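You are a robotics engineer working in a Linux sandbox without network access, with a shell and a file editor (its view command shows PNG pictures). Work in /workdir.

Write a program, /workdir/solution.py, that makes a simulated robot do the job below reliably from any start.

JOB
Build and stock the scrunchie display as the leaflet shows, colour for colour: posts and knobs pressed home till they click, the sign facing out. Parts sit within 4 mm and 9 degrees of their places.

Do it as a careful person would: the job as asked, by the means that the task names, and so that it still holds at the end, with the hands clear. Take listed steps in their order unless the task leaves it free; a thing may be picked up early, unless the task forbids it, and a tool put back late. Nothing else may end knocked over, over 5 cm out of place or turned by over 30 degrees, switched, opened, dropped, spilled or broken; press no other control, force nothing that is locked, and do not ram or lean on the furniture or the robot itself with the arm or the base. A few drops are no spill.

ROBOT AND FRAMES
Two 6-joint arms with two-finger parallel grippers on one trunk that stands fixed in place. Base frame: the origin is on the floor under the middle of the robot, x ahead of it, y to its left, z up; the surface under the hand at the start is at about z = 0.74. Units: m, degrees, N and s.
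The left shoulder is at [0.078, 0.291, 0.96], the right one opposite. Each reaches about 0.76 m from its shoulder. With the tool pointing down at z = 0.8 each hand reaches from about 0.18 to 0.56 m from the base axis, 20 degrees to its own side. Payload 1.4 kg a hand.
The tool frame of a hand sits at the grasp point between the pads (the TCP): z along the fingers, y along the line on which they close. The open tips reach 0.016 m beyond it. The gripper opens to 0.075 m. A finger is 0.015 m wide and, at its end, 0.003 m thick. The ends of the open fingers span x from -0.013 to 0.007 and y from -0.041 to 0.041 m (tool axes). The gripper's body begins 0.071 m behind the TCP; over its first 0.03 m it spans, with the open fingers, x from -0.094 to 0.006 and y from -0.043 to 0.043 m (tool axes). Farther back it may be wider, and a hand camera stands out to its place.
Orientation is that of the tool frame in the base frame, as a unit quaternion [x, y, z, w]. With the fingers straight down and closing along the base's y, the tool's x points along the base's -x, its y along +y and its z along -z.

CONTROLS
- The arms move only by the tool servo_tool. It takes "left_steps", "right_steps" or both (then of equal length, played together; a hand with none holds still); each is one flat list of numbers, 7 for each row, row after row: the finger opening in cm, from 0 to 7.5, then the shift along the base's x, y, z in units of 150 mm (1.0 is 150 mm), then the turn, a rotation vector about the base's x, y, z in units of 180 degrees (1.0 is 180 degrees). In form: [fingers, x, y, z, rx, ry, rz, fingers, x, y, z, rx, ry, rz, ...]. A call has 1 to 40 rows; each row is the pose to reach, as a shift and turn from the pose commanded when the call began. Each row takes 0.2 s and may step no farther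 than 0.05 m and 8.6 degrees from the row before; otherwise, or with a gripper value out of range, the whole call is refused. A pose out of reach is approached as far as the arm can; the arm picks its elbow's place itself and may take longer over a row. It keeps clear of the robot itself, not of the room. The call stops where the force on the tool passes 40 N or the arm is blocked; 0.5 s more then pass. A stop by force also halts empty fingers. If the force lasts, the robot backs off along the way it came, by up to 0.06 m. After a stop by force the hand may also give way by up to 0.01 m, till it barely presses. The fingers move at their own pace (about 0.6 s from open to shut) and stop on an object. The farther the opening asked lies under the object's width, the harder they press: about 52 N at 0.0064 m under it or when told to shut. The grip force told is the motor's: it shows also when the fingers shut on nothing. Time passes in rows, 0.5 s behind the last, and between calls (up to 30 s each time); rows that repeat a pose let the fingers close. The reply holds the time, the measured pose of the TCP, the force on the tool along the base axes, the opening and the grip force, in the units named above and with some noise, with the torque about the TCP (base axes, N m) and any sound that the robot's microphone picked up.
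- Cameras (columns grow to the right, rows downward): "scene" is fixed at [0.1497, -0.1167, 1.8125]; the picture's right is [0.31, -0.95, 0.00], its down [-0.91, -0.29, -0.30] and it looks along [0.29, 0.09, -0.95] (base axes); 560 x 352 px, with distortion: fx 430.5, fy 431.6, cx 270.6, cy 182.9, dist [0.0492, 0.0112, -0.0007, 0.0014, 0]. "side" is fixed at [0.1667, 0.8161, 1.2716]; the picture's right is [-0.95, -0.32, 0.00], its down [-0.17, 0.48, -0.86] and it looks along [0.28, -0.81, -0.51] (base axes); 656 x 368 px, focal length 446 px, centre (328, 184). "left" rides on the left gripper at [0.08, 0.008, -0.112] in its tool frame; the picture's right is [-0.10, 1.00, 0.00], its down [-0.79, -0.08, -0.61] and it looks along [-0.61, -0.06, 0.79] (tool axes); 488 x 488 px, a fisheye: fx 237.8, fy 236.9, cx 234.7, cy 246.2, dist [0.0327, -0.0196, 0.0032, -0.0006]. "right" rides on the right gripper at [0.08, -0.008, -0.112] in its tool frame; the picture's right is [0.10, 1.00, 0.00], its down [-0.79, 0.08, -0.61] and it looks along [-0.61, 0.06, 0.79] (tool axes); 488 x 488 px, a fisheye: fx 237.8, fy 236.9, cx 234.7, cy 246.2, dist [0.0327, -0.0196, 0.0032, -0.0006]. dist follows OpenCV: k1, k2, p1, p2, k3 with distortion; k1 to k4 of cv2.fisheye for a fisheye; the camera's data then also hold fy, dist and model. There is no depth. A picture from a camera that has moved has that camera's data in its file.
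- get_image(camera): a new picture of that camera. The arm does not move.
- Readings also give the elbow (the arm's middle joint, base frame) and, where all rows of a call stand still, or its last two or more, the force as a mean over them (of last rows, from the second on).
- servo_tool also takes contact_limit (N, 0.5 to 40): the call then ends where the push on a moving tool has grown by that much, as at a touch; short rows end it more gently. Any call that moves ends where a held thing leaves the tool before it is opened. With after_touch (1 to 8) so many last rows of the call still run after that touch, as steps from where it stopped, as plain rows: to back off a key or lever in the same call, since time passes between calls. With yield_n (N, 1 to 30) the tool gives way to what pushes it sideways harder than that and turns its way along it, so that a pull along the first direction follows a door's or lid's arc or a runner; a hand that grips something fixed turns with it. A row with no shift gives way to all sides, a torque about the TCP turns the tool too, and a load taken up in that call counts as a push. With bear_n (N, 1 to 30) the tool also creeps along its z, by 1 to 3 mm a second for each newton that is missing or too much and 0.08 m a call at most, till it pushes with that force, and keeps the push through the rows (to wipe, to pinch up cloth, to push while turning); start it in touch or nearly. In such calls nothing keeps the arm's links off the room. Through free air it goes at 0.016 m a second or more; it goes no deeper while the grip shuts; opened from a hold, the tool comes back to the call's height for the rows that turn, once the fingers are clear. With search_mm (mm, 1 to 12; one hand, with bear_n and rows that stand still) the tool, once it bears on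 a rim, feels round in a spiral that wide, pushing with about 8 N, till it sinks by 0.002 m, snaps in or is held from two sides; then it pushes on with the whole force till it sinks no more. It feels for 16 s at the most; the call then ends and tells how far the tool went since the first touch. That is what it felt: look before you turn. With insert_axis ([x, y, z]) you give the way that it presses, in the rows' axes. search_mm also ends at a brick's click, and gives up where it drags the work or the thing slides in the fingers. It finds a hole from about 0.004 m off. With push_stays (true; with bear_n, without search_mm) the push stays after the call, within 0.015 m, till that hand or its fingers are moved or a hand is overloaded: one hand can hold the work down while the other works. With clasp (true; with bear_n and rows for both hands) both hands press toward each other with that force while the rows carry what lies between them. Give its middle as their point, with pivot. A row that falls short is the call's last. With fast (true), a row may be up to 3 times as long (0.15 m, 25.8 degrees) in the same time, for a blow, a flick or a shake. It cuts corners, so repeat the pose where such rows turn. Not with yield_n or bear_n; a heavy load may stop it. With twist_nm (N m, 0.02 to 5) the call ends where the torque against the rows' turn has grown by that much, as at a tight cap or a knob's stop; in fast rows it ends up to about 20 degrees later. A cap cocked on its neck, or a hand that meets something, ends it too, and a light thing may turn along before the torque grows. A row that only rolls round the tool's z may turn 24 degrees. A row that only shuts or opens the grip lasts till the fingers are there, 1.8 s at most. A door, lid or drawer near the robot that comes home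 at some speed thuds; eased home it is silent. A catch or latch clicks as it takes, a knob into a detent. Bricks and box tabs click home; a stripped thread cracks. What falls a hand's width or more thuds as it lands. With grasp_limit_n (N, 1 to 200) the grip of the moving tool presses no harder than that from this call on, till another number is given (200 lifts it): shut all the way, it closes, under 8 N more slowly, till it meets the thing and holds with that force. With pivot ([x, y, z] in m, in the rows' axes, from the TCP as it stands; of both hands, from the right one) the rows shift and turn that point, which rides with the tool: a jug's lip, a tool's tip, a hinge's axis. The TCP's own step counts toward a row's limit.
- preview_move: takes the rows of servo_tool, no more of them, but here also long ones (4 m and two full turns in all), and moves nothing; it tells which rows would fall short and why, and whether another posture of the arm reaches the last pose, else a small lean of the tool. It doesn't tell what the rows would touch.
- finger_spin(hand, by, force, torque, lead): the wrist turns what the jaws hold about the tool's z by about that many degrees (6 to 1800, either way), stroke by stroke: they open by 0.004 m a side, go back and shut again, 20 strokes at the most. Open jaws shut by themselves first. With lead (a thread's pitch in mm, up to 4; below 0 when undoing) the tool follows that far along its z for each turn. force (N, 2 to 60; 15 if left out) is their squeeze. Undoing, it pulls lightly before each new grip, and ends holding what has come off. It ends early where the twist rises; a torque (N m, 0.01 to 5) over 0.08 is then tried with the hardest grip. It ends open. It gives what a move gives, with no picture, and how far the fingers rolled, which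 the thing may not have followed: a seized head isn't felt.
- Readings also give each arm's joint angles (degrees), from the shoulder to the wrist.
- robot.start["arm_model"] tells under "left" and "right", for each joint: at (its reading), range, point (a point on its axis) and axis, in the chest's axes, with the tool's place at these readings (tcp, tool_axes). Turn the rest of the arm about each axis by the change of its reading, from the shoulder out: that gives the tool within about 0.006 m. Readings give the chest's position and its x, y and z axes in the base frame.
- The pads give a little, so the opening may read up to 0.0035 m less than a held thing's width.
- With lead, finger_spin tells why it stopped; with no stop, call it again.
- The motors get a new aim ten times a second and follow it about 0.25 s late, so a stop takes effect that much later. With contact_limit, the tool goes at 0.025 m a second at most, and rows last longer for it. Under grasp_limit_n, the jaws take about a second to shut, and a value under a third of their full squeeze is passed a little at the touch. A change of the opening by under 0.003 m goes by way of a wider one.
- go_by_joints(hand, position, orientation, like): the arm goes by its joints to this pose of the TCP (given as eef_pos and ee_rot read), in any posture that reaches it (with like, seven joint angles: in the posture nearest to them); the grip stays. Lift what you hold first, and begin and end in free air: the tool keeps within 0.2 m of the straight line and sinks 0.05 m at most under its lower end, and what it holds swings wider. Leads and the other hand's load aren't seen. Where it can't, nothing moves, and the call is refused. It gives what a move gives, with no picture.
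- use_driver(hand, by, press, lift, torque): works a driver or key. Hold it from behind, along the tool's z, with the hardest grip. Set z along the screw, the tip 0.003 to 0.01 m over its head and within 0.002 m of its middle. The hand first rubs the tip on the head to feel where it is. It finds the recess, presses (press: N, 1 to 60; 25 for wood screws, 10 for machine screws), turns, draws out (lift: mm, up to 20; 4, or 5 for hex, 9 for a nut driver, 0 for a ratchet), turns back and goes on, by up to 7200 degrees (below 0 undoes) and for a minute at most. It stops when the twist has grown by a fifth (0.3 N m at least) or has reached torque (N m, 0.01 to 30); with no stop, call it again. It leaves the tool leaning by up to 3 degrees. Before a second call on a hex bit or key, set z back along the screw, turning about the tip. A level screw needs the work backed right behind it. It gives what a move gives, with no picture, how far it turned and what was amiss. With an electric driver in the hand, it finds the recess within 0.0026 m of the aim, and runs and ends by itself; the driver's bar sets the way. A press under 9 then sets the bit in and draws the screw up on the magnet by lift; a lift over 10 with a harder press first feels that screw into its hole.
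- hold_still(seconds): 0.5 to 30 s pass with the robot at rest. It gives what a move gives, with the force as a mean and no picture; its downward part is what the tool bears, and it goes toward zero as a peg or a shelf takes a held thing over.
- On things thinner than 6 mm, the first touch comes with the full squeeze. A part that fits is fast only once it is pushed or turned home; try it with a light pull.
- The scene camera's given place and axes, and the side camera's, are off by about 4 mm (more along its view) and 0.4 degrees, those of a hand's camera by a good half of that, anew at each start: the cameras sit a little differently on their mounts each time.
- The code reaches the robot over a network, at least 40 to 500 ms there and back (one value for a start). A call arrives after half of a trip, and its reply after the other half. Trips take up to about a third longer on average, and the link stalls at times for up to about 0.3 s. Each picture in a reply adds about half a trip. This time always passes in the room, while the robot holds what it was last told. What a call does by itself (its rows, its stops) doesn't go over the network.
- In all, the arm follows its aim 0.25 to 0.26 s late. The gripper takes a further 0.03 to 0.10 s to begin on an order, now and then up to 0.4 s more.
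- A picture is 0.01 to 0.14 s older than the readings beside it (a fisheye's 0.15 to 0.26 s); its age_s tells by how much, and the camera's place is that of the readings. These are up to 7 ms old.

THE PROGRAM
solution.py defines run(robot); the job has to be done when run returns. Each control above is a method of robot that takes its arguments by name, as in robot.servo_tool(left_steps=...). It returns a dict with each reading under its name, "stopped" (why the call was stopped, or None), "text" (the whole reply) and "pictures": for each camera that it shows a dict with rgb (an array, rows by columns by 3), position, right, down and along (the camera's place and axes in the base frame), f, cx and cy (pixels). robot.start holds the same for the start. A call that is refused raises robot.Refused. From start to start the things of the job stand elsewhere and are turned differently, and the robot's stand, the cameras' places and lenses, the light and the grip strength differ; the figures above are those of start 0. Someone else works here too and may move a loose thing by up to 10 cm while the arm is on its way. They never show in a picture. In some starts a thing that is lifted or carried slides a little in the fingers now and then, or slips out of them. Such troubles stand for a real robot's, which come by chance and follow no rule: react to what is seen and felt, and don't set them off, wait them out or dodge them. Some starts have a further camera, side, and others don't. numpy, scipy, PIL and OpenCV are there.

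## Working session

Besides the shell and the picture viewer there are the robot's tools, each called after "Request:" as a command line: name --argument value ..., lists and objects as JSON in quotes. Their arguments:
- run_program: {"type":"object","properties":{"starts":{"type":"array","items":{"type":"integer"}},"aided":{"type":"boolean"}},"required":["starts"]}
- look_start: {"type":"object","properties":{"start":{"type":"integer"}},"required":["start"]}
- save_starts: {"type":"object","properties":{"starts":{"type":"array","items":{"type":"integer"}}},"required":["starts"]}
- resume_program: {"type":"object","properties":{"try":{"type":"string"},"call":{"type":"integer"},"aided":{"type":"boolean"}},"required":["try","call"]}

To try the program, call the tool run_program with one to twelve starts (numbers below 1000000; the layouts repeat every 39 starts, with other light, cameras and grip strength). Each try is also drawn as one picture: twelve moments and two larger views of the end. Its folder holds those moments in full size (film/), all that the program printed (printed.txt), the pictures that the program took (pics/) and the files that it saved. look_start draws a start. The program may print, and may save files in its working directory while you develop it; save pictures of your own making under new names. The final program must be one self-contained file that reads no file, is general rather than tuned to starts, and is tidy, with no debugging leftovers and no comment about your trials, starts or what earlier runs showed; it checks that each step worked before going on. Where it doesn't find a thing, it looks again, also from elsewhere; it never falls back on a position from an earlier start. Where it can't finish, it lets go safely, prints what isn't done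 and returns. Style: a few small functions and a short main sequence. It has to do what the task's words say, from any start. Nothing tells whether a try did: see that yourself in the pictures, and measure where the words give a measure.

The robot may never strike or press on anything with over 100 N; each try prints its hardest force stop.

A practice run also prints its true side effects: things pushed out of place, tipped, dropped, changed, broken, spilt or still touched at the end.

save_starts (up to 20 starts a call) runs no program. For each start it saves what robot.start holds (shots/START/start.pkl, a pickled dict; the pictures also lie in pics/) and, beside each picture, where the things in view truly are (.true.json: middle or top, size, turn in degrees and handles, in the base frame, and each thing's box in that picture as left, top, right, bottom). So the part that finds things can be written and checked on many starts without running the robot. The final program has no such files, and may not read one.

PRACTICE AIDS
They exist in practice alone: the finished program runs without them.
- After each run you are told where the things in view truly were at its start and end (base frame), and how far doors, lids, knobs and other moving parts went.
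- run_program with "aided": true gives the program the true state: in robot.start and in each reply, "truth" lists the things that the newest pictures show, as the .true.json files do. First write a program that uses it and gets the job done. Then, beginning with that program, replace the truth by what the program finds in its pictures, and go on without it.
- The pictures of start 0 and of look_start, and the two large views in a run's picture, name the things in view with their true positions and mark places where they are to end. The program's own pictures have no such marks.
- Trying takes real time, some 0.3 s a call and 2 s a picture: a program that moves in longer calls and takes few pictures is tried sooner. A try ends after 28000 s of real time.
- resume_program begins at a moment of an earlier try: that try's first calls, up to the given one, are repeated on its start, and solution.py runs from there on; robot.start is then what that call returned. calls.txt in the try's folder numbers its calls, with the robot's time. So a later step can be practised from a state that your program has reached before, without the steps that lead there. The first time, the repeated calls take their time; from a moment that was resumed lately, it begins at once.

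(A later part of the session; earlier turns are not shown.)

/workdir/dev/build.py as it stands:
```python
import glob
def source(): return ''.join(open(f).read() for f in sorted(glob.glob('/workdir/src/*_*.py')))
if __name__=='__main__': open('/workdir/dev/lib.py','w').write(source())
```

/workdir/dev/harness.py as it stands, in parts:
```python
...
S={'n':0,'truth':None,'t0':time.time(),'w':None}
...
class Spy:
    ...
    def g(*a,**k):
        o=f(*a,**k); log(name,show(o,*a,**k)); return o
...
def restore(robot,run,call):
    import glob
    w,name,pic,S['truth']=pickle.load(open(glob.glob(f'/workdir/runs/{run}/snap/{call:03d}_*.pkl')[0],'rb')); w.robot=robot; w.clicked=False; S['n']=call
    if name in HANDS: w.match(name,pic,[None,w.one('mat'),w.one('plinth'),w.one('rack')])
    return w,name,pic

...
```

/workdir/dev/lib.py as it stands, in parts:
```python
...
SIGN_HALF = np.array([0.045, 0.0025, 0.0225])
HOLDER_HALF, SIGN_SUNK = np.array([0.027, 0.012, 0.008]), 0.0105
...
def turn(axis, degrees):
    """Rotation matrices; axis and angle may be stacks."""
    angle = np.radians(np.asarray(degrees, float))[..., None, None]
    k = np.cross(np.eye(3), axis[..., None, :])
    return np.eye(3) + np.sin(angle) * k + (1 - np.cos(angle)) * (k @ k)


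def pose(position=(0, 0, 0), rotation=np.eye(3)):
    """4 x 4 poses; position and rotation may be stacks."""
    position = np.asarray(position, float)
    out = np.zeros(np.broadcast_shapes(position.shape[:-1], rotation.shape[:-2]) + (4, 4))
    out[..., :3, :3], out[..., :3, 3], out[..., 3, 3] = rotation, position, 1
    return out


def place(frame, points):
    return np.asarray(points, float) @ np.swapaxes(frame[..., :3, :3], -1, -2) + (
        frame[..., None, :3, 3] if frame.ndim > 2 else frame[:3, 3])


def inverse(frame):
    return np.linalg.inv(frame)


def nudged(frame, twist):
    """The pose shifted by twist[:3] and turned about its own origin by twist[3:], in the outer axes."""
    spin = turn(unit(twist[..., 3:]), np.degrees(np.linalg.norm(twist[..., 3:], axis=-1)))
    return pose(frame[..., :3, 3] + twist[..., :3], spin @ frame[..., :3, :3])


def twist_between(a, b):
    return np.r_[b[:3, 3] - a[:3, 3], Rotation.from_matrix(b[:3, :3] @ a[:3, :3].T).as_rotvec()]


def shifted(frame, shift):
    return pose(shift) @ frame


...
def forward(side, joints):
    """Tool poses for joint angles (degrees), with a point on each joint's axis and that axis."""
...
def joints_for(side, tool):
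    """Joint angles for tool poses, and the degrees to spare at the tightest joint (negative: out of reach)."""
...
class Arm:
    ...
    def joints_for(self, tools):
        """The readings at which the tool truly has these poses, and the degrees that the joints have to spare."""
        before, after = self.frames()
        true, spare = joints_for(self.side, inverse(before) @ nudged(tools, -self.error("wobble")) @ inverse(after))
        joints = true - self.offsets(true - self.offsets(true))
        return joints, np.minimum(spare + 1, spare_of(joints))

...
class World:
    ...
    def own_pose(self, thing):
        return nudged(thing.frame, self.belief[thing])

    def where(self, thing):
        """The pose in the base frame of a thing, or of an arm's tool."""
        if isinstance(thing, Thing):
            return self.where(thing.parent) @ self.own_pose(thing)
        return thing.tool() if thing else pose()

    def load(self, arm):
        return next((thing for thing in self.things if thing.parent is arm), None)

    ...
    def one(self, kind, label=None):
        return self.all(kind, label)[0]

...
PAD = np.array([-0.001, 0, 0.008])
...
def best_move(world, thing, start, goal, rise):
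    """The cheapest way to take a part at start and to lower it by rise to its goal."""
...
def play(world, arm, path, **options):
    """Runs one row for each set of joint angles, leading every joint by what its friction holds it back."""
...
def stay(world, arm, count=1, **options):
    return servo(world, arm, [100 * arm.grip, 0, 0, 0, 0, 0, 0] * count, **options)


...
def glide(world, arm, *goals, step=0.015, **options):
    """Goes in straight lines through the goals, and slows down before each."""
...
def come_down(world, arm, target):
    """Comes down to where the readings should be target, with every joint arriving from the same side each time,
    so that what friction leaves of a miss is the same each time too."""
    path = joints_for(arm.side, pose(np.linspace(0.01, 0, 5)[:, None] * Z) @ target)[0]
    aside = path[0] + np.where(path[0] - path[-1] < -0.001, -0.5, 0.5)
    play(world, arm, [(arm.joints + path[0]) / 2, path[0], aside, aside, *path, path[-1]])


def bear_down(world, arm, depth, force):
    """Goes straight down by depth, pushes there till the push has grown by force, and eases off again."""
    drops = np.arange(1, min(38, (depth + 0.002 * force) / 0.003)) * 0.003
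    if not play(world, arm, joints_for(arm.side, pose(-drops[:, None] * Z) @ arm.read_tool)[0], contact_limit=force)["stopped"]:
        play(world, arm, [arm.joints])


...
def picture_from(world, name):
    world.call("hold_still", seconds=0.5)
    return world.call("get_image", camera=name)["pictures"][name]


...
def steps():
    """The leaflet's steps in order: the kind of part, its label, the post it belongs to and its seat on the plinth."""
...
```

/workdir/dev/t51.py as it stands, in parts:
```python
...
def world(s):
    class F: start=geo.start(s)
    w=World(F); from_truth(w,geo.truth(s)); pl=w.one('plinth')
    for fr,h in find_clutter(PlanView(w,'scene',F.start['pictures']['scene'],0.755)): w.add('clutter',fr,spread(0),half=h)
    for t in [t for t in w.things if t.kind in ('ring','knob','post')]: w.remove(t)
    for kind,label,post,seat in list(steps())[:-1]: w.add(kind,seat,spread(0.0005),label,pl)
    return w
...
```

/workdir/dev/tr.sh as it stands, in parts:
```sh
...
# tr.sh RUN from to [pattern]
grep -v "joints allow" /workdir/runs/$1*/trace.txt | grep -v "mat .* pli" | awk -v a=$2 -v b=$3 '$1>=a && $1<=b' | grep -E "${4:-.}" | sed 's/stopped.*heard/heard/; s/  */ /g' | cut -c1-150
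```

View /workdir/tmp/a.png

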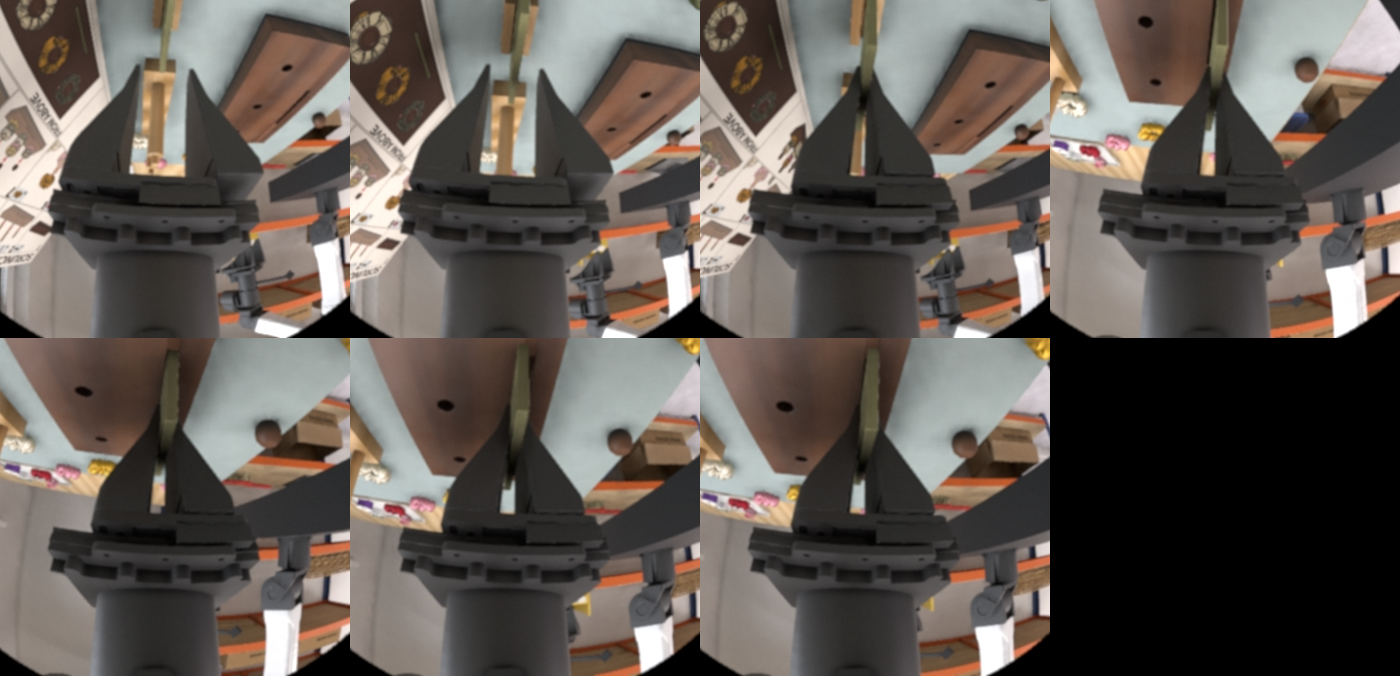

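```bash
cd /workdir; cat > dev/bench2.py <<'E'
import sys; sys.path.insert(0,'/workdir/dev')
import harness, lib
from harness import *
RUN,CALL=None,None
class B:
    def __init__(s,robot):
        s.w,name,pic=restore(robot,RUN,CALL); s.arm=s.w.arms[name]; s.sign=s.w.load(s.arm); s.plinth=s.w.one('plinth'); s.seat=list(steps())[-1][3]
    def goal(s): return s.w.where(s.plinth)@s.seat
    def tool(s,along,across,height,tip=0,lean=0,at=0):
        p=np.array([at,0,-SIGN_HALF[2]])
        return s.goal()@pose(p+[along,across,height],turn(Y,tip)@turn(X,lean))@pose(-p)@inverse(s.w.own_pose(s.sign))
    def pad(s):
        T=inverse(s.goal()); a=T@s.arm.tool()@pose(PAD); b=T@s.tool(0,0,0)@pose(PAD); t=twist_between(b,a)
        return np.r_[t[:3]*1000,np.degrees(t[3:])].round(1)
    def believed(s): return ((inverse(s.goal())@s.w.where(s.sign))[:3,3]*1000).round(1)
    def true(s):
        picture_from(s.w,s.arm.name); T=S['truth']; g=[t for t in T if 'name sign' in t['name']][0]; p=[t for t in T if 'plinth' in t['name']][0]
        return (1000*place(inverse(pose(p['centre'],turn(Z,p['yaw']))@s.seat),g['centre'])).round(1),round(g['tilt'],1)
    def path(s,tools,**k): return play(s.w,s.arm,s.arm.joints_for(np.array(tools))[0],**k)
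    def go(s,goal):
        target=forward(s.arm.side,s.arm.joints_for(goal)[0])[0]
        for _ in range(2):
            come_down(s.w,s.arm,target); miss=twist_between(goal,s.arm.tool()); target=nudged(target,-0.7*miss)
def creep(robot):
    b=B(robot); w,arm=b.w,b.arm; n=arm.name; rise=SIGN_SUNK
    print('pad in sign',(place(inverse(w.own_pose(b.sign)),PAD)*1000).round(1),'tool z',(inverse(b.goal())@b.tool(0,0,0))[:3,2].round(2))
    o=stay(w,arm); print('grip',o[n+'_finger_force'],o[n+'_width'])
    b.go(b.tool(0,0.008,rise+0.004)); print('free',b.believed(),*b.true(),o[n+'_ft_force'])
    for over in (4,8,12,16,22):
        o=b.path([b.tool(0,0.008,rise+0.004-k*0.001) for k in np.linspace(0,over+4,8)]+[b.tool(0,0.008,rise-over/1000)]*3)
        print(over,'pad',b.pad(),'F',o[n+'_ft_force'],'grip',o[n+'_finger_force'],*b.true(),b.pad()[:3])
        b.go(b.tool(0,0.008,rise+0.004)); t=b.true(); print('   up',(t[0]-b.believed()).round(1),t[1])
E
cat > solution.py <<'E'
import sys; sys.path.insert(0,'/workdir/dev')
import bench2, harness
bench2.RUN,bench2.CALL='019_start5',53
def run(robot): harness.go(robot,bench2.creep)
E
cd dev; python build.py; python -c "import bench2"; grep -c . ../runs/019_start5/calls.txt
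```

```text
75
```

Request:
resume_program --try "019_start5" --call 53 --aided true

```text
start 5: the program ran to its end; ended at 175 s after 40 calls; force stops 0; side effects: stand sign is still touched; picture: runs/021_start5/film.png
truly, at the start (base frame, m): display plinth middle [0.372, 0.03, 0.766], turned -90.0 degrees; pink sample scrunchie middle [0.501, 0.351, 0.762], turned 0.0 degrees; green sample scrunchie middle [0.391, -0.174, 0.762], turned 36.0 degrees; green sample scrunchie middle [0.382, 0.408, 0.756], turned 175.0 degrees; cream sample scrunchie middle [0.313, -0.356, 0.754], turned 127.0 degrees; pink sample scrunchie middle [0.285, 0.418, 0.75], turned 139.0 degrees; gold sample scrunchie middle [0.226, -0.056, 0.762], turned -43.0 degrees; gold sample scrunchie middle [0.416, 0.285, 0.762], turned 28.0 degrees; green sample scrunchie middle [0.528, -0.302, 0.762], turned 172.0 degrees; cream sample scrunchie middle [0.539, 0.211, 0.762], turned 86.0 degrees; name sign middle [0.517, -0.095, 0.778], turned -90.0 degrees; short post middle [0.517, 0.07, 0.79], turned -90.0 degrees; post knob middle [0.231, 0.089, 0.764], turned 167.0 degrees; tall post middle [0.517, 0.01, 0.81], turned -90.0 degrees; post knob middle [0.304, -0.139, 0.764], turned -84.0 degrees; medium post middle [0.517, 0.13, 0.8], turned -90.0 degrees
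truly, at the end (base frame, m): display plinth middle [0.372, 0.03, 0.766], turned -90.0 degrees; pink sample scrunchie middle [0.501, 0.351, 0.762], turned 0.0 degrees; green sample scrunchie middle [0.391, -0.174, 0.762], turned 36.0 degrees; green sample scrunchie middle [0.382, 0.409, 0.756], turned 175.0 degrees; cream sample scrunchie middle [0.313, -0.356, 0.754], turned 127.0 degrees; pink sample scrunchie middle [0.285, 0.418, 0.75], turned 139.0 degrees; gold sample scrunchie middle [0.226, -0.056, 0.762], turned -43.0 degrees; gold sample scrunchie middle [0.416, 0.285, 0.762], turned 28.0 degrees; green sample scrunchie middle [0.528, -0.302, 0.762], turned 172.0 degrees; cream sample scrunchie middle [0.539, 0.211, 0.762], turned 86.0 degrees; name sign middle [0.343, 0.029, 0.808], turned -90.0 degrees; short post middle [0.517, 0.07, 0.79], turned -90.0 degrees; post knob middle [0.231, 0.089, 0.764], turned 167.0 degrees; tall post middle [0.517, 0.01, 0.81], turned -90.0 degrees; post knob middle [0.304, -0.139, 0.764], turned -84.0 degrees; medium post middle [0.517, 0.13, 0.8], turned -90.0 degrees
pad in sign [ 2.1  0.3 11.1] tool z [-0.34 -0.   -0.94]
grip 12.8 0.0047
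free [ 0.1  7.9 13.8] [ 1.   8.3 14. ] 1 [0.0, 0.7, -0.3]
4 pad [-0.   8.  10.   0.3 -0.1 -0.1] F [0.2, -0.9, 3.8] grip 12.8 [ 2.   9.3 10. ] 0 [-0.  8. 10.]
   up [0.5 0.2 0.1] 1
8 pad [ 0.1  8.7  9.6  0.2 -0.1 -0.3] F [-0.7, 0.6, 4.8] grip 12.7 [ 1.   9.3 10. ] 0 [0.1 8.7 9.6]
   up [1.1 0.4 0.4] 0
12 pad [0.5 8.  9.6 0.  0.  0. ] F [0.3, -0.2, 7.0] grip 12.2 [ 1.   8.3 10. ] 1 [0.4 8.  9.6]
   up [1.  0.3 1. ] 0
16 pad [ 0.7  6.9  9.1 -0.   0.  -0.1] F [-0.8, -2.0, 7.5] grip 12.3 [ 2.   7.3 10. ] 1 [0.7 7.  9.2]
   up [ 1.4 -0.3  0. ] 1
22 pad [-0.1  7.8  8.8 -0.   0.2 -0.1] F [0.1, -0.2, 10.7] grip 13.0 [ 1.   8.3 10. ] 1 [-0.3  7.9  8.8]
   up [1.  0.3 1.3] 1
calls 93 real 157
```

```bash
cd /workdir; grep -n "grasp_limit" runs/019_start5/trace.txt runs/017_start4/trace.txt | sed 's/stopped.*heard//' | cut -c1-140 | (head -8; echo; tail -4); grep -n "grasp_limit\|SQUEEZE" bak/src_017/*.py | cut -c1-170
```

```text
runs/019_start5/trace.txt:22: 46   servo right {'grasp_limit_n': 10}  None w 0.0047 F [-0.8, -0.4, -0.2] []
runs/019_start5/trace.txt:23: 48   servo right {'grasp_limit_n': 200}  None w 0.0047 F [1.1, -0.4, -0.5] []
runs/017_start4/trace.txt:20: 45   servo left {'grasp_limit_n': 200}  None w 0.0141 F [0.0, 0.6, 0.3] []
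runs/017_start4/trace.txt:42: 68   servo left {'grasp_limit_n': 200}  None w 0.0141 F [-0.5, -0.5, 0.6] []
runs/017_start4/trace.txt:65: 93   servo left {'grasp_limit_n': 200}  None w 0.0141 F [0.0, -0.3, 0.3] []
runs/017_start4/trace.txt:88:120   servo left {'grasp_limit_n': 8}  None w 0.0546 F [-0.8, -0.7, 0.2] []
runs/017_start4/trace.txt:106:148   servo left {'grasp_limit_n': 8}  None w 0.0525 F [-2.4, -0.6, -0.6] []
runs/017_start4/trace.txt:124:171   servo left {'grasp_limit_n': 8}  None w 0.0519 F [-1.8, 0.6, 2.6] []

bak/src_017/d1_plan.py:85:SQUEEZE = {"ring": 8, "knob": 200, "post": 200, "sign": 10}
bak/src_017/f_job.py:89:    set_grip(world, arm, 0, grasp_limit_n=SQUEEZE[part.kind])
bak/src_017/f_job.py:96:        set_grip(world, arm, 0, grasp_limit_n=30)
```

```bash
cd /workdir; cat >> dev/bench2.py <<'E'
def grip(robot):
    b=B(robot); w,arm=b.w,b.arm; n=arm.name; rise=SIGN_SUNK
    def show(t,o): print(t,o[n+'_finger_force'],o[n+'_width'])
    show('now',stay(w,arm))
    show('limit200 8 rows',stay(w,arm,8,grasp_limit_n=200))
    show('moving',glide(w,arm,shifted(arm.tool(),-0.005*Z),grasp_limit_n=200))
    show('limit 45',stay(w,arm,8,grasp_limit_n=45))
    b.go(b.tool(0,0.008,rise+0.0005))
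    arm.grip=0.0005; show('0.5mm',stay(w,arm,8,grasp_limit_n=200))
    arm.grip=0; show('shut',stay(w,arm,8,grasp_limit_n=200))
    print(b.believed(),*b.true())
E
sed -i 's/bench2.creep/bench2.grip/' solution.py
```

```text
(no output)
```

Request:
resume_program --try "019_start5" --call 53 --aided true

```text
start 5: the program ran to its end; ended at 127 s after 10 calls; force stops 0; side effects: stand sign is still touched; picture: runs/022_start5/film.png
truly, at the start (base frame, m): display plinth middle [0.372, 0.03, 0.766], turned -90.0 degrees; pink sample scrunchie middle [0.501, 0.351, 0.762], turned 0.0 degrees; green sample scrunchie middle [0.391, -0.174, 0.762], turned 36.0 degrees; green sample scrunchie middle [0.382, 0.408, 0.756], turned 175.0 degrees; cream sample scrunchie middle [0.313, -0.356, 0.754], turned 127.0 degrees; pink sample scrunchie middle [0.285, 0.418, 0.75], turned 139.0 degrees; gold sample scrunchie middle [0.226, -0.056, 0.762], turned -43.0 degrees; gold sample scrunchie middle [0.416, 0.285, 0.762], turned 28.0 degrees; green sample scrunchie middle [0.528, -0.302, 0.762], turned 172.0 degrees; cream sample scrunchie middle [0.539, 0.211, 0.762], turned 86.0 degrees; name sign middle [0.517, -0.095, 0.778], turned -90.0 degrees; short post middle [0.517, 0.07, 0.79], turned -90.0 degrees; post knob middle [0.231, 0.089, 0.764], turned 167.0 degrees; tall post middle [0.517, 0.01, 0.81], turned -90.0 degrees; post knob middle [0.304, -0.139, 0.764], turned -84.0 degrees; medium post middle [0.517, 0.13, 0.8], turned -90.0 degrees
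truly, at the end (base frame, m): display plinth middle [0.372, 0.03, 0.766], turned -90.0 degrees; pink sample scrunchie middle [0.501, 0.351, 0.762], turned 0.0 degrees; green sample scrunchie middle [0.391, -0.174, 0.762], turned 36.0 degrees; green sample scrunchie middle [0.382, 0.409, 0.756], turned 175.0 degrees; cream sample scrunchie middle [0.313, -0.356, 0.754], turned 127.0 degrees; pink sample scrunchie middle [0.285, 0.418, 0.75], turned 139.0 degrees; gold sample scrunchie middle [0.226, -0.056, 0.762], turned -43.0 degrees; gold sample scrunchie middle [0.416, 0.285, 0.762], turned 28.0 degrees; green sample scrunchie middle [0.528, -0.302, 0.762], turned 172.0 degrees; cream sample scrunchie middle [0.539, 0.211, 0.762], turned 86.0 degrees; name sign middle [0.343, 0.029, 0.803], turned -91.0 degrees; short post middle [0.517, 0.07, 0.79], turned -90.0 degrees; post knob middle [0.231, 0.089, 0.764], turned 167.0 degrees; tall post middle [0.517, 0.01, 0.81], turned -90.0 degrees; post knob middle [0.304, -0.139, 0.764], turned -84.0 degrees; medium post middle [0.517, 0.13, 0.8], turned -90.0 degrees
now 12.8 0.0047
limit200 8 rows 12.3 0.0047
moving 12.5 0.0047
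limit 45 54.9 0.004
0.5mm 55.0 0.004
shut 55.1 0.004
[ 0.1  8.1 10.2] [ 1.   8.3 11. ] 0
calls 63 real 42
```

```bash
cd /workdir; cat >> dev/bench2.py <<'E'
def seg(b,P,at=0,step=0.002):
    out=[]
    for p,q in zip(P,P[1:]):
        p,q=np.array(p,float),np.array(q,float); n=1+int(max(np.linalg.norm((q-p)[:3])/step,abs(q-p)[3:].max()/1.5))
        out+=[b.tool(*(p+(q-p)*k/n),at=at) for k in range(1,n+1)]
    return out
def r0(v): return np.round(v).astype(int).tolist()
def search(b,a,c,e):
    b.go(b.tool(a,c,SIGN_SUNK+0.004)); stay(b.w,b.arm,3,bear_n=10,search_mm=8,insert_axis=[0,0,-1]); return r0(b.pad()),
def lean(b,a,c,e,tip=4,le=6):
    R=SIGN_SUNK; at=e*0.045; tip*=e
    P=[(a-e*0.006,c+0.002,R+0.004,tip,le),(a-e*0.006,c+0.002,R-0.007,tip,le),(a-e*0.006,c-0.011,R-0.009,tip,le),(a-e*0.006,c-0.003,R-0.014,tip,0)]
    b.go(b.tool(*P[0],at=at)); b.path(seg(b,P,at)); s1=r0(b.pad()[:3])
    Q=[P[-1],(a+e*0.018,c,R-0.014,tip,0),(a+e*0.012,c,-0.012,0,0),(a,c,-0.016,0,0)]
    b.path(seg(b,Q,at)); return s1,r0(b.pad())
def bench(strats,n=5):
    def main(robot):
        b=B(robot); w,arm=b.w,b.arm; stay(w,arm,3,grasp_limit_n=60); rng=np.random.default_rng(1)
        for trial in range(n):
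            a,c=rng.uniform(-0.0035,0.0035),rng.uniform(-0.002,0.002)
            for st in strats:
                o=st(b,a,c,(-1)**trial); bear_down(w,arm,0.003,12); t=b.true()
                print(st.__name__,r0([a*1e3,c*1e3]),*o,'bel',r0(b.believed()),'true',r0(t[0]),t[1],'OK' if t[0][2]<1.6 else '--')
                glide(w,arm,shifted(arm.tool(),0.022*Z),step=0.004)
    return main
E
sed -i 's/bench2.grip/bench2.bench([bench2.lean,bench2.search],5)/' solution.py
```

```text
(no output)
```

Request:
resume_program --try "019_start5" --call 53 --aided true

```text
start 5: the program ran to its end; ended at 370 s after 78 calls; force stops 0; side effects: stand sign is still touched; picture: runs/023_start5/film.png
truly, at the start (base frame, m): display plinth middle [0.372, 0.03, 0.766], turned -90.0 degrees; pink sample scrunchie middle [0.501, 0.351, 0.762], turned 0.0 degrees; green sample scrunchie middle [0.391, -0.174, 0.762], turned 36.0 degrees; green sample scrunchie middle [0.382, 0.408, 0.756], turned 175.0 degrees; cream sample scrunchie middle [0.313, -0.356, 0.754], turned 127.0 degrees; pink sample scrunchie middle [0.285, 0.418, 0.75], turned 139.0 degrees; gold sample scrunchie middle [0.226, -0.056, 0.762], turned -43.0 degrees; gold sample scrunchie middle [0.416, 0.285, 0.762], turned 28.0 degrees; green sample scrunchie middle [0.528, -0.302, 0.762], turned 172.0 degrees; cream sample scrunchie middle [0.539, 0.211, 0.762], turned 86.0 degrees; name sign middle [0.517, -0.095, 0.778], turned -90.0 degrees; short post middle [0.517, 0.07, 0.79], turned -90.0 degrees; post knob middle [0.231, 0.089, 0.764], turned 167.0 degrees; tall post middle [0.517, 0.01, 0.81], turned -90.0 degrees; post knob middle [0.304, -0.139, 0.764], turned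 -84.0 degrees; medium post middle [0.517, 0.13, 0.8], turned -90.0 degrees
truly, at the end (base frame, m): display plinth middle [0.372, 0.03, 0.766], turned -90.0 degrees; pink sample scrunchie middle [0.501, 0.351, 0.762], turned 0.0 degrees; green sample scrunchie middle [0.391, -0.174, 0.762], turned 36.0 degrees; green sample scrunchie middle [0.382, 0.409, 0.756], turned 176.0 degrees; cream sample scrunchie middle [0.313, -0.356, 0.754], turned 127.0 degrees; pink sample scrunchie middle [0.285, 0.418, 0.75], turned 139.0 degrees; gold sample scrunchie middle [0.226, -0.056, 0.762], turned -43.0 degrees; gold sample scrunchie middle [0.416, 0.285, 0.762], turned 28.0 degrees; green sample scrunchie middle [0.528, -0.302, 0.762], turned 172.0 degrees; cream sample scrunchie middle [0.539, 0.211, 0.762], turned 86.0 degrees; name sign middle [0.336, 0.032, 0.824], turned -90.0 degrees; short post middle [0.517, 0.07, 0.79], turned -90.0 degrees; post knob middle [0.231, 0.089, 0.764], turned 167.0 degrees; tall post middle [0.517, 0.01, 0.81], turned -90.0 degrees; post knob middle [0.304, -0.139, 0.764], turned -84.0 degrees; medium post middle [0.517, 0.13, 0.8], turned -90.0 degrees
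lean [0, 2] [-6, 0, 9] [-1, 0, -1, 0, 1, 0] bel [-3, 0, -3] true [0, 1, 0] 1 OK
search [0, 2] [-4, -1, -8, 0, 3, 0] bel [-4, 0, -9] true [1, 0, 1] 1 OK
lean [-2, 2] [2, 0, -2] [-4, 0, -10, 0, 0, 0] bel [-5, 0, -12] true [-1, 0, 0] 0 OK
search [-2, 2] [-4, 4, -10, 0, 4, 1] bel [-4, 0, -12] true [3, 2, 11] 2 --
lean [-1, 0] [-5, 1, -4] [-1, 6, -12, 2, 0, 0] bel [0, 7, -12] true [6, 7, 11] 1 --
search [-1, 0] [-5, 0, -14, 0, -1, -1] bel [-7, 1, -12] true [-1, 1, 11] 0 --
lean [2, 0] [5, -4, -4] [-8, 1, -13, 1, 2, 1] bel [-8, -1, -13] true [-1, 0, 11] 2 --
search [2, 0] [2, 2, -13, 0, 3, 0] bel [0, -1, -11] true [8, 0, 14] 2 --
lean [0, -2] [-2, -2, -6] [1, 4, -13, 2, 0, 0] bel [3, 4, -12] true [9, 3, 12] 2 --
search [0, -2] [-1, 0, -14, 0, -1, -1] bel [-5, 0, -12] true [1, 0, 12] 2 --
calls 131 real 652
```

```bash
cd /workdir; sed -i "s/stay(w,arm,3,grasp_limit_n=60); rng/print('grip',stay(w,arm,8,grasp_limit_n=40)[arm.name+'_finger_force']); rng/" dev/bench2.py; sed -i "s/'OK' if t\[0\]\[2\]<1.6 else '--')/'OK' if t[0][2]<1.6 else '--')\n                if abs(t[0]-b.believed()).max()>6: return/" dev/bench2.py; tail -12 dev/bench2.py
```

```text
    b.path(seg(b,Q,at)); return s1,r0(b.pad())
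def bench(strats,n=5):
    def main(robot):
        b=B(robot); w,arm=b.w,b.arm; print('grip',stay(w,arm,8,grasp_limit_n=40)[arm.name+'_finger_force']); rng=np.random.default_rng(1)
        for trial in range(n):
            a,c=rng.uniform(-0.0035,0.0035),rng.uniform(-0.002,0.002)
            for st in strats:
                o=st(b,a,c,(-1)**trial); bear_down(w,arm,0.003,12); t=b.true()
                print(st.__name__,r0([a*1e3,c*1e3]),*o,'bel',r0(b.believed()),'true',r0(t[0]),t[1],'OK' if t[0][2]<1.6 else '--')
                if abs(t[0]-b.believed()).max()>6: return
                glide(w,arm,shifted(arm.tool(),0.022*Z),step=0.004)
    return main
```

Request:
resume_program --try "019_start5" --call 53 --aided true

```text
start 5: the program ran to its end; ended at 334 s after 76 calls; force stops 0; side effects: stand sign is still touched; picture: runs/024_start5/film.png
truly, at the start (base frame, m): display plinth middle [0.372, 0.03, 0.766], turned -90.0 degrees; pink sample scrunchie middle [0.501, 0.351, 0.762], turned 0.0 degrees; green sample scrunchie middle [0.391, -0.174, 0.762], turned 36.0 degrees; green sample scrunchie middle [0.382, 0.408, 0.756], turned 175.0 degrees; cream sample scrunchie middle [0.313, -0.356, 0.754], turned 127.0 degrees; pink sample scrunchie middle [0.285, 0.418, 0.75], turned 139.0 degrees; gold sample scrunchie middle [0.226, -0.056, 0.762], turned -43.0 degrees; gold sample scrunchie middle [0.416, 0.285, 0.762], turned 28.0 degrees; green sample scrunchie middle [0.528, -0.302, 0.762], turned 172.0 degrees; cream sample scrunchie middle [0.539, 0.211, 0.762], turned 86.0 degrees; name sign middle [0.517, -0.095, 0.778], turned -90.0 degrees; short post middle [0.517, 0.07, 0.79], turned -90.0 degrees; post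 knob middle [0.231, 0.089, 0.764], turned 167.0 degrees; tall post middle [0.517, 0.01, 0.81], turned -90.0 degrees; post knob middle [0.304, -0.139, 0.764], turned -84.0 degrees; medium post middle [0.517, 0.13, 0.8], turned -90.0 degrees
truly, at the end (base frame, m): display plinth middle [0.372, 0.03, 0.766], turned -90.0 degrees; pink sample scrunchie middle [0.501, 0.351, 0.762], turned 0.0 degrees; green sample scrunchie middle [0.391, -0.174, 0.762], turned 36.0 degrees; green sample scrunchie middle [0.382, 0.409, 0.756], turned 176.0 degrees; cream sample scrunchie middle [0.313, -0.356, 0.754], turned 127.0 degrees; pink sample scrunchie middle [0.285, 0.418, 0.75], turned 139.0 degrees; gold sample scrunchie middle [0.226, -0.056, 0.762], turned -43.0 degrees; gold sample scrunchie middle [0.416, 0.285, 0.762], turned 28.0 degrees; green sample scrunchie middle [0.528, -0.302, 0.762], turned 172.0 degrees; cream sample scrunchie middle [0.539, 0.211, 0.762], turned 86.0 degrees; name sign middle [0.334, 0.027, 0.818], turned -91.0 degrees; short post middle [0.517, 0.07, 0.79], turned -90.0 degrees; post knob middle [0.231, 0.089, 0.764], turned 167.0 degrees; tall post middle [0.517, 0.01, 0.81], turned -90.0 degrees; post knob middle [0.304, -0.139, 0.764], turned -84.0 degrees; medium post middle [0.517, 0.13, 0.8], turned -90.0 degrees
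grip 33.4
lean [0, 2] [-5, 2, 11] [-3, 4, 8, 0, 2, 0] bel [-3, 3, 10] true [0, 5, 11] 1 --
search [0, 2] [-2, 3, 7, 1, 5, 0] bel [-3, 1, 8] true [0, 1, 11] 1 --
lean [-2, 2] [-2, 3, 16] [-4, 5, 11, 0, 1, -1] bel [-3, 6, 12] true [1, 7, 15] 6 --
search [-2, 2] [-3, 2, 8, 2, 5, 1] bel [-5, 1, 8] true [-1, 2, 11] 3 --
lean [-1, 0] [-7, 0, 11] [-5, 4, 11, 0, 2, 0] bel [-5, 3, 13] true [0, 4, 16] 7 --
search [-1, 0] [-2, -1, 4, 0, 1, 0] bel [-2, -1, 4] true [2, 0, 6] 8 --
lean [2, 0] [5, 0, 7] [1, 0, 2, 0, 1, 0] bel [0, 0, 3] true [4, 0, 6] 8 --
search [2, 0] [1, 0, 5, 0, 0, 0] bel [1, -1, 4] true [5, 0, 7] 8 --
lean [0, -2] [-5, -3, 11] [3, -1, 4, 0, 0, 0] bel [3, -1, 5] true [8, 0, 7] 9 --
search [0, -2] [-1, -2, 3, 1, 3, 0] bel [-2, -2, 3] true [3, 0, 6] 7 --
calls 129 real 505
```

```bash
cd /workdir; cat >> dev/bench2.py <<'E'
def corner(b,a,c,e,tip=7):
    w,arm=b.w,b.arm; R=SIGN_SUNK; at=e*0.045; tip*=e; tipp=pose([at,0,-SIGN_HALF[2]]); hist=[]
    def nose(tool): return tool@w.own_pose(b.sign)@tipp
    def rel(): return (place(inverse(b.goal()@tipp),nose(arm.tool())[:3,3])*1000).round(1)
    target=forward(arm.side,arm.joints_for(b.tool(a-e*0.006,c,R+0.003,tip,at=at))[0])[0]
    for d in np.array([0,1,-1,2,-2,3,-3])*0.0007:
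        for tries in range(3):
            come_down(w,arm,target)
            miss=twist_between(nose(b.tool(a-e*0.006,c+d,R+0.003,tip,at=at)),nose(arm.tool()))
            if np.linalg.norm(miss[:3]@b.goal()[:3,:3]*[0.2,1,0.2])<0.0003: break
            target=nudged(nose(target),-0.7*miss)@inverse(nose(pose()))
        r=rel(); drops=np.array([0.002,0.004,0.006,0.008,0.008,0.008])
        play(w,arm,joints_for(arm.side,pose(-drops[:,None]*Z)@arm.read_tool)[0]); q=rel(); hist.append((tries,float(r[1]),float(q[1]),float(q[2])))
        if q[2]<1000*R-3: break
    else: return hist,
    y=q[1]/1000
    b.path(seg(b,[(q[0]/1000,y,q[2]/1000,tip,0),(a-e*0.005,y,0.003,tip,0),(a+e*0.006,y,0.003,tip,0),(a+e*0.005,y,0,0,0),(a+e*0.002,y,-0.003,0,0)],at))
    return hist,r0(b.pad())
E
sed -i 's/bench2.bench(.*,5)/bench2.bench([bench2.corner],8)/' solution.py; sed -i 's/rng.uniform(-0.002,0.002)/rng.uniform(-0.001,0.001)/; s/grasp_limit_n=40/grasp_limit_n=45/' dev/bench2.py
sed -i "s/glide(w,arm,shifted(arm.tool(),0.022\*Z),step=0.004)/glide(w,arm,shifted(arm.tool(),0.022*Z),step=0.004); t=b.true(); print('    up',r0(t[0]-b.believed()),t[1],r0(b.pad()[3:]))/" dev/bench2.py; cat solution.py
```

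```text
import sys; sys.path.insert(0,'/workdir/dev')
import bench2, harness
bench2.RUN,bench2.CALL='019_start5',53
def run(robot): harness.go(robot,bench2.bench([bench2.corner],8))
```

Request:
resume_program --try "019_start5" --call 53 --aided true

```text
start 5: the program ran to its end; ended at 417 s after 141 calls; force stops 0; side effects: stand sign is still touched; picture: runs/025_start5/film.png
truly, at the start (base frame, m): display plinth middle [0.372, 0.03, 0.766], turned -90.0 degrees; pink sample scrunchie middle [0.501, 0.351, 0.762], turned 0.0 degrees; green sample scrunchie middle [0.391, -0.174, 0.762], turned 36.0 degrees; green sample scrunchie middle [0.382, 0.408, 0.756], turned 175.0 degrees; cream sample scrunchie middle [0.313, -0.356, 0.754], turned 127.0 degrees; pink sample scrunchie middle [0.285, 0.418, 0.75], turned 139.0 degrees; gold sample scrunchie middle [0.226, -0.056, 0.762], turned -43.0 degrees; gold sample scrunchie middle [0.416, 0.285, 0.762], turned 28.0 degrees; green sample scrunchie middle [0.528, -0.302, 0.762], turned 172.0 degrees; cream sample scrunchie middle [0.539, 0.211, 0.762], turned 86.0 degrees; name sign middle [0.517, -0.095, 0.778], turned -90.0 degrees; short post middle [0.517, 0.07, 0.79], turned -90.0 degrees; post knob middle [0.231, 0.089, 0.764], turned 167.0 degrees; tall post middle [0.517, 0.01, 0.81], turned -90.0 degrees; post knob middle [0.304, -0.139, 0.764], turned -84.0 degrees; medium post middle [0.517, 0.13, 0.8], turned -90.0 degrees
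truly, at the end (base frame, m): display plinth middle [0.372, 0.03, 0.766], turned -90.0 degrees; pink sample scrunchie middle [0.501, 0.351, 0.762], turned 0.0 degrees; green sample scrunchie middle [0.391, -0.174, 0.762], turned 36.0 degrees; green sample scrunchie middle [0.382, 0.409, 0.756], turned 176.0 degrees; cream sample scrunchie middle [0.313, -0.356, 0.754], turned 127.0 degrees; pink sample scrunchie middle [0.285, 0.418, 0.75], turned 139.0 degrees; gold sample scrunchie middle [0.226, -0.056, 0.762], turned -43.0 degrees; gold sample scrunchie middle [0.416, 0.285, 0.762], turned 28.0 degrees; green sample scrunchie middle [0.528, -0.302, 0.762], turned 172.0 degrees; cream sample scrunchie middle [0.539, 0.211, 0.762], turned 86.0 degrees; name sign middle [0.334, 0.028, 0.812], turned -91.0 degrees; short post middle [0.517, 0.07, 0.79], turned -90.0 degrees; post knob middle [0.231, 0.089, 0.764], turned 167.0 degrees; tall post middle [0.517, 0.01, 0.81], turned -90.0 degrees; post knob middle [0.304, -0.139, 0.764], turned -84.0 degrees; medium post middle [0.517, 0.13, 0.8], turned -90.0 degrees
grip 54.7
corner [0, 1] [(2, 1.1, 0.4, 4.2)] [0, 0, 0, 0, 0, 0] bel [0, 0, 0] true [1, 0, 1] 1 OK
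    up [2, 0, 0] 1 [-1, 0, 0]
corner [-2, 1] [(2, 0.4, -1.2, 9.9), (1, 1.5, 0.5, 9.9), (2, 1.6, -0.1, 3.3)] [-3, -1, 0, 0, 0, 0] bel [-3, -1, 0] true [-1, 0, 1] 1 OK
    up [2, 1, 1] 1 [0, 0, 0]
corner [-1, 0] [(1, -0.0, -0.2, 1.6)] [-1, 0, 0, 0, 0, 0] bel [-1, 0, 0] true [1, 0, 1] 0 OK
    up [1, 0, 0] 1 [0, 0, 0]
corner [2, 0] [(2, -1.3, -1.7, 9.0), (1, 0.4, 0.2, 2.1)] [0, 0, 0, 0, 0, 0] bel [-1, -1, 0] true [0, 0, 1] 0 OK
    up [1, 0, 0] 0 [0, 0, 0]
corner [0, -1] [(1, -1.0, -1.2, 9.0), (2, -0.5, -1.2, 9.4), (1, -1.6, -1.5, 9.5), (2, -0.5, -0.0, 1.4)] [0, 1, 0, 0, 1, 0] bel [0, 0, 0] true [1, 0, 1] 0 OK
    up [2, -1, 1] 1 [0, 0, 0]
corner [2, 0] [(2, -0.2, -0.4, 8.4), (2, 0.9, -0.1, 10.0), (2, -1.8, -1.6, 9.7), (1, 1.5, -0.3, 9.1), (2, -0.6, -2.4, 9.6), (2, 2.1, 0.9, 10.1), (2, -1.7, -2.6, 9.8)] bel [4, -2, 15] true [5, -1, 16] 7 --
    up [2, 1, 1] 8 [0, -8, 0]
corner [-1, 1] [(2, -0.0, -1.6, 9.4), (0, 1.0, -1.0, 9.2), (2, 0.4, -0.7, 9.4), (2, 2.0, -0.3, 3.3)] [-1, 0, 0, 0, 0, 0] bel [-1, 0, 1] true [0, 0, 1] 0 OK
    up [1, 0, 0] 1 [0, 0, 0]
corner [-1, 0] [(2, 0.3, 0.6, 2.1)] [-2, 0, 0, 0, 0, 0] bel [-2, -1, 0] true [-1, 0, 1] 1 OK
    up [2, 1, 1] 1 [0, 0, 0]
calls 194 real 616
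```

```bash
cd /workdir/dev; cat t51.py; cat t30.py; cat geo.py | head -60
```

```text
# sign: per arm, which (side, tilt) can be picked / put
from dbg import *
import sys
from multiprocessing import Pool
def world(s):
    class F: start=geo.start(s)
    w=World(F); from_truth(w,geo.truth(s)); pl=w.one('plinth')
    for fr,h in find_clutter(PlanView(w,'scene',F.start['pictures']['scene'],0.755)): w.add('clutter',fr,spread(0),half=h)
    for t in [t for t in w.things if t.kind in ('ring','knob','post')]: w.remove(t)
    for kind,label,post,seat in list(steps())[:-1]: w.add(kind,seat,spread(0.0005),label,pl)
    return w
def job(s):
    w=world(s); pl=w.where(w.one('plinth')); sg=w.one('sign'); goal=pl@list(steps())[-1][3]
    out=f"{s}: plinth {pl[0,3]:.2f},{pl[1,3]:.2f} yaw {np.degrees(np.arctan2(pl[1,0],pl[0,0])):.0f} sign {w.where(sg)[0,3]:.2f},{w.where(sg)[1,3]:.2f} "
    m=best_move(w,sg,w.where(sg),goal,0.03); out+=f"cost {m.cost:.0f}"
    if m.cost>7:
      tl=range(-70,81,10)
      for arm in w.arms.values():
        for side in (0,180):
            H=np.array([[pose([x,0,0.013],tool_rotation(side,t))@pose(-PAD) for x in (-0.028,0,0.028)] for t in tl]); turns,_=pick_turns(sg)
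            pk=stroke_cost(w,arm,w.where(sg)@turns[:,None,None]@H,HOVER,0.03).min((0,2)); pt=stroke_cost(w,arm,goal@H,0.03,0.015).min(1)
            f=lambda c:''.join('.' if not np.isfinite(v) else str(min(9,int(v))) for v in c)
            out+=f"\n     {arm.name:5s} {side:3d} pick {f(pk)} put {f(pt)}"
    return out
if __name__=='__main__':
  with Pool(2) as p:
    for o in p.map(job,[int(a) for a in sys.argv[1:]] or range(39)): print(o)
# feasibility of direct plans on every layout, from the truth
from dbg import *
import sys,time
from multiprocessing import Pool
def job(s):
    class F: start=geo.start(s)
    w=World(F); from_truth(w,geo.truth(s)); pl=w.one('plinth'); out=[]; t0=time.time()
    pic=F.start['pictures']['scene']
    for fr,h in find_clutter(PlanView(w,'scene',pic,0.755)): w.add('clutter',fr,spread(0),half=h)
    for kind,label,post,seat in steps():
        C=[t for t in w.all(kind,label) if not t.fitted]
        if not C: continue
        goal=w.where(pl)@seat; rise=entry(kind,post,seat)+0.02
        for leg in range(2):
            m=plan_move(w,C,goal,rise); t=m.thing; h=m.hold
            tilt=np.degrees(np.arctan2(-h[2,0],-h[2,2]))
            if not np.isfinite(m.cost): out.append(f"**{kind}{np.round(w.where(t)[:2,3],2)}**"); break
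            if m.goal is goal:
                if m.cost>9: out.append(f"{kind[0]}{m.cost:.0f}{m.arm.name[0]}{tilt:.0f}")
                break
            out.append(f"relay-{kind[0]}{m.cost:.0f}"); w.put(t,m.goal,spread(0.001))
        w.put(t,seat,spread(0.0005),pl)
    return f"{s}: "+' '.join(out)+f' t{time.time()-t0:.0f}'
with Pool(2) as p:
    for o in p.map(job,[int(a) for a in sys.argv[1:]] or range(39)): print(o)
import numpy as np, cv2, json, glob, pickle
from scipy.spatial.transform import Rotation as Rot
np.set_printoptions(precision=4,suppress=True,linewidth=170)
def camR(p): return np.array([p['right'],p['down'],p['along']],float).T
def proj_cam(p,X):
    X=np.asarray(X,float); x,y,z=X[...,0],X[...,1],X[...,2]
    fy=p.get('fy',p['f']); d=p.get('dist')
    if p.get('model')=='fisheye':
        r=np.hypot(x,y)+1e-12; t=np.arctan2(r,z); t2=t*t
        s=t*(1+t2*(d[0]+t2*(d[1]+t2*(d[2]+t2*d[3]))))/r
        u,v=x*s,y*s
    else:
        u,v=x/z,y/z
        if d is not None:
            r2=u*u+v*v; k=1+r2*(d[0]+r2*(d[1]+r2*d[4]))
            u,v=u*k+2*d[2]*u*v+d[3]*(r2+2*u*u), v*k+d[2]*(r2+2*v*v)+2*d[3]*u*v
    return np.stack([p['f']*u+p['cx'],fy*v+p['cy']],-1)
def proj(p,X): return proj_cam(p,(np.asarray(X,float)-p['position'])@camR(p))
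def truth(s):
    T={}
    for f in glob.glob(f'/workdir/shots/{s}/pics/*.true.json'):
        for t in json.load(open(f))['things']: T[(t['name'],tuple(t['centre']))]=t
    return list(T.values())
def start(s): return pickle.load(open(f'/workdir/shots/{s}/start.pkl','rb'))
def warp(p,o,ex,ey,w,h):
    g=np.asarray(o)+np.arange(w)[None,:,None]*np.asarray(ex)+np.arange(h)[:,None,None]*np.asarray(ey)
    uv=proj(p,g).astype(np.float32)
    return cv2.remap(p['rgb'],uv[...,0],uv[...,1],cv2.INTER_CUBIC)
def save(n,im): cv2.imwrite('/workdir/tmp/'+n+'.png',np.ascontiguousarray(im[...,::-1]) if im.ndim==3 else im)
def loadpic(f):
    p=json.load(open(f[:-4]+'.json'))
    for k in('position','right','down','along'): p[k]=np.array(p[k])
    p['rgb']=cv2.imread(f)[...,::-1].copy(); return p
def grid(ims,n):
    ims=list(ims)
    while len(ims)%n: ims.append(np.zeros_like(ims[0]))
    return np.vstack([np.hstack(ims[i:i+n]) for i in range(0,len(ims),n)])
COL=dict(pink=(255,0,255),gold=(255,160,0),cream=(130,130,130),green=(0,160,0),teal=(0,200,220),red=(255,0,0),knob=(0,0,0),plinth=(140,70,20),table=(200,200,0),none=(0,0,255))
def scatter(pts,xr,yr,size=(600,420)):
    im=np.full((size[1],size[0],3),255,np.uint8); f=lambda x,y:(int((x-xr[0])/(xr[1]-xr[0])*size[0]),int((yr[1]-y)/(yr[1]-yr[0])*size[1]))
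    for r,k in((xr,0),(yr,1)):
        st=10**np.floor(np.log10((r[1]-r[0])/2)); st*=2 if (r[1]-r[0])/st>12 else 1
        for v in np.arange(np.ceil(r[0]/st)*st,r[1],st):
            a,b=(f(v,yr[0]),f(v,yr[1])) if k==0 else (f(xr[0],v),f(xr[1],v)); cv2.line(im,a,b,(225,225,225)); cv2.putText(im,f'{v:.2g}',(a[0]+2,a[1]-3),0,0.38,(0,0,0))
    for x,y,l in pts: cv2.circle(im,f(x,y),2,COL[l],-1)
    cv2.rectangle(im,(0,0),(size[0]-1,size[1]-1),(0,0,0)); return im
```

```bash
cd /workdir/dev; export OMP_NUM_THREADS=1 OPENBLAS_NUM_THREADS=1; time python t51.py | grep -v "^     " | awk '{printf "%s %s %s %s|", $1,$5,$7,$9} END {print ""}'
```

```text
0: 10 0.52,-0.09 5|1: -84 0.62,0.01 8|2: 104 0.57,-0.09 17|3: 102 0.57,-0.14 6|4: -91 0.57,-0.09 5|5: -90 0.52,-0.09 3|6: -90 0.47,-0.14 2|7: -90 0.57,-0.14 5|8: -90 0.52,-0.04 2|9: 36 0.62,-0.09 14|10: -89 0.61,-0.19 8|11: -86 0.62,-0.14 8|12: -90 0.51,-0.05 2|13: -90 0.57,0.01 3|14: 92 0.57,-0.09 inf|15: -167 0.51,-0.11 3|16: -90 0.52,0.01 2|17: -90 0.62,-0.19 8|18: 85 0.52,-0.14 8|19: 2 0.52,-0.04 7|20: -102 0.57,-0.19 5|21: -70 0.52,0.01 2|22: -90 0.62,-0.09 9|23: -88 0.52,-0.05 2|24: 159 0.62,-0.14 8|25: -89 0.62,-0.04 11|26: -132 0.52,-0.14 3|27: 178 0.56,-0.06 5|28: -90 0.57,-0.09 5|29: 179 0.67,-0.04 inf|30: -90 0.62,-0.09 9|31: 13 0.52,-0.14 4|32: 93 0.52,-0.19 4|33: -90 0.57,-0.14 5|34: -80 0.57,-0.10 5|35: 96 0.52,-0.09 23|36: -92 0.57,-0.19 5|37: -90 0.62,-0.09 9|38: 65 0.52,-0.10 13|
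real	0m16.323s
user	0m28.308s
sys	0m1.177s
```

```bash
cd /workdir/dev; export OMP_NUM_THREADS=1 OPENBLAS_NUM_THREADS=1; python t51.py 2 9 14 25 29 35 38
```

```text
2: plinth 0.43,0.06 yaw 104 sign 0.57,-0.09 cost 17
     left    0 pick .........4322... put ................
     left  180 pick ................ put .........335....
     right   0 pick ..00011123...... put .........51012..
     right 180 pick .....432110002.. put ...4321.........
9: plinth 0.43,0.07 yaw 36 sign 0.62,-0.09 cost 14
     left    0 pick ...........44... put ......92.31012..
     left  180 pick ...75........... put ...43100........
     right   0 pick ..32222334...... put .........31012..
     right 180 pick .......3322223.. put ................
14: plinth 0.48,0.00 yaw 92 sign 0.57,-0.09 cost inf
     left    0 pick .........4322... put ................
     left  180 pick ................ put .........335....
     right   0 pick ..11111123...... put .........51012..
     right 180 pick ......32111102.. put ...5322.........
25: plinth 0.52,0.11 yaw -89 sign 0.62,-0.04 cost 11
     left    0 pick ................ put ......92.31012..
     left  180 pick ................ put ...43201........
     right   0 pick ..3222336....... put ................
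     right 180 pick ........532223.. put ..........45....
29: plinth 0.50,0.18 yaw 179 sign 0.67,-0.04 cost inf
     left    0 pick ................ put ................
     left  180 pick ................ put .......2.334....
     right   0 pick ................ put ................
     right 180 pick ...........445.. put ................
35: plinth 0.42,0.05 yaw 96 sign 0.52,-0.09 cost 23
     left    0 pick ........42111... put ................
     left  180 pick ................ put .........335....
     right   0 pick ..0000011....... put .........31014..
     right 180 pick ....3211000002.. put ...643..........
38: plinth 0.39,0.00 yaw 65 sign 0.52,-0.10 cost 13
     left    0 pick ........42101... put ......32.5......
     left  180 pick ................ put ......71.335....
     right   0 pick ..00000012...... put .........31012..
     right 180 pick ....3211000002.. put ................
```

```bash
cd /workdir/dev; export OMP_NUM_THREADS=1 OPENBLAS_NUM_THREADS=1; cat > t55.py <<'E'
from t51 import *
def job(s):
    w=world(s); pl=w.where(w.one('plinth')); sg=w.one('sign'); goal=pl@list(steps())[-1][3]
    m=best_move(w,sg,w.where(sg),goal,0.03); h=m.hold
    if m.cost<7: return ''
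    return f"{s}: c{m.cost:.0f} {m.arm.name[0]} lean {np.degrees(np.arcsin(m.turn[2,1])):.0f} tilt {np.degrees(np.arctan2(-h[2,0],-h[2,2])):.0f} x {1000*place(h,PAD)[0]:.0f}|"
with Pool(2) as p: print(''.join(p.map(job,range(39))))
E
python t55.py; python - <<'E'
import json,glob
for t in json.load(open(glob.glob('/workdir/shots/0/pics/*scene.true.json')[0]))['things']:
    if 'scrunchie' not in t['name']: print({k:v for k,v in t.items() if k not in('box',)})
E
```

```text
1: c8 l lean 15 tilt 40 x -28|2: c17 r lean 25 tilt -10 x -28|9: c14 l lean 20 tilt 50 x -28|10: c8 r lean 10 tilt 30 x 28|11: c8 r lean 10 tilt 30 x 28|14: cinf l lean 0 tilt -30 x -28|17: c8 r lean 10 tilt 30 x 28|18: c8 r lean 5 tilt 20 x -14|22: c9 r lean 15 tilt 30 x 28|24: c8 r lean 10 tilt 30 x 28|25: c11 r lean 15 tilt 40 x 0|29: cinf l lean 0 tilt -30 x -28|30: c9 r lean 15 tilt 30 x 28|35: c23 r lean 25 tilt -20 x -28|37: c9 r lean 15 tilt 30 x 28|38: c13 l lean 15 tilt 20 x -28|
{'name': 'display plinth', 'centre': [0.35, 0.074, 0.766], 'size': [0.25, 0.11, 0.028], 'yaw': 10.0, 'tilt': 0, 'foot_top_z': [0.752, 0.78]}
{'name': 'name sign', 'centre': [0.517, -0.095, 0.778], 'size': [0.09, 0.005, 0.045], 'yaw': -90.0, 'tilt': 0, 'foot_top_z': [0.756, 0.801]}
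{'name': 'short post', 'centre': [0.517, 0.07, 0.79], 'size': [0.016, 0.016, 0.072], 'yaw': -90.0, 'tilt': 0, 'foot_top_z': [0.754, 0.826]}
{'name': 'post knob', 'centre': [0.394, -0.38, 0.752], 'size': [0.027, 0.027, 0.024], 'yaw': -9.0, 'tilt': 0, 'foot_top_z': [0.74, 0.763]}
{'name': 'tall post', 'centre': [0.517, 0.01, 0.81], 'size': [0.016, 0.016, 0.111], 'yaw': -90.0, 'tilt': 0, 'foot_top_z': [0.754, 0.865]}
{'name': 'post knob', 'centre': [0.278, -0.084, 0.764], 'size': [0.027, 0.027, 0.024], 'yaw': -160.0, 'tilt': 0, 'foot_top_z': [0.752, 0.775]}
{'name': 'medium post', 'centre': [0.517, 0.13, 0.8], 'size': [0.016, 0.016, 0.092], 'yaw': -90.0, 'tilt': 0, 'foot_top_z': [0.754, 0.846]}
```

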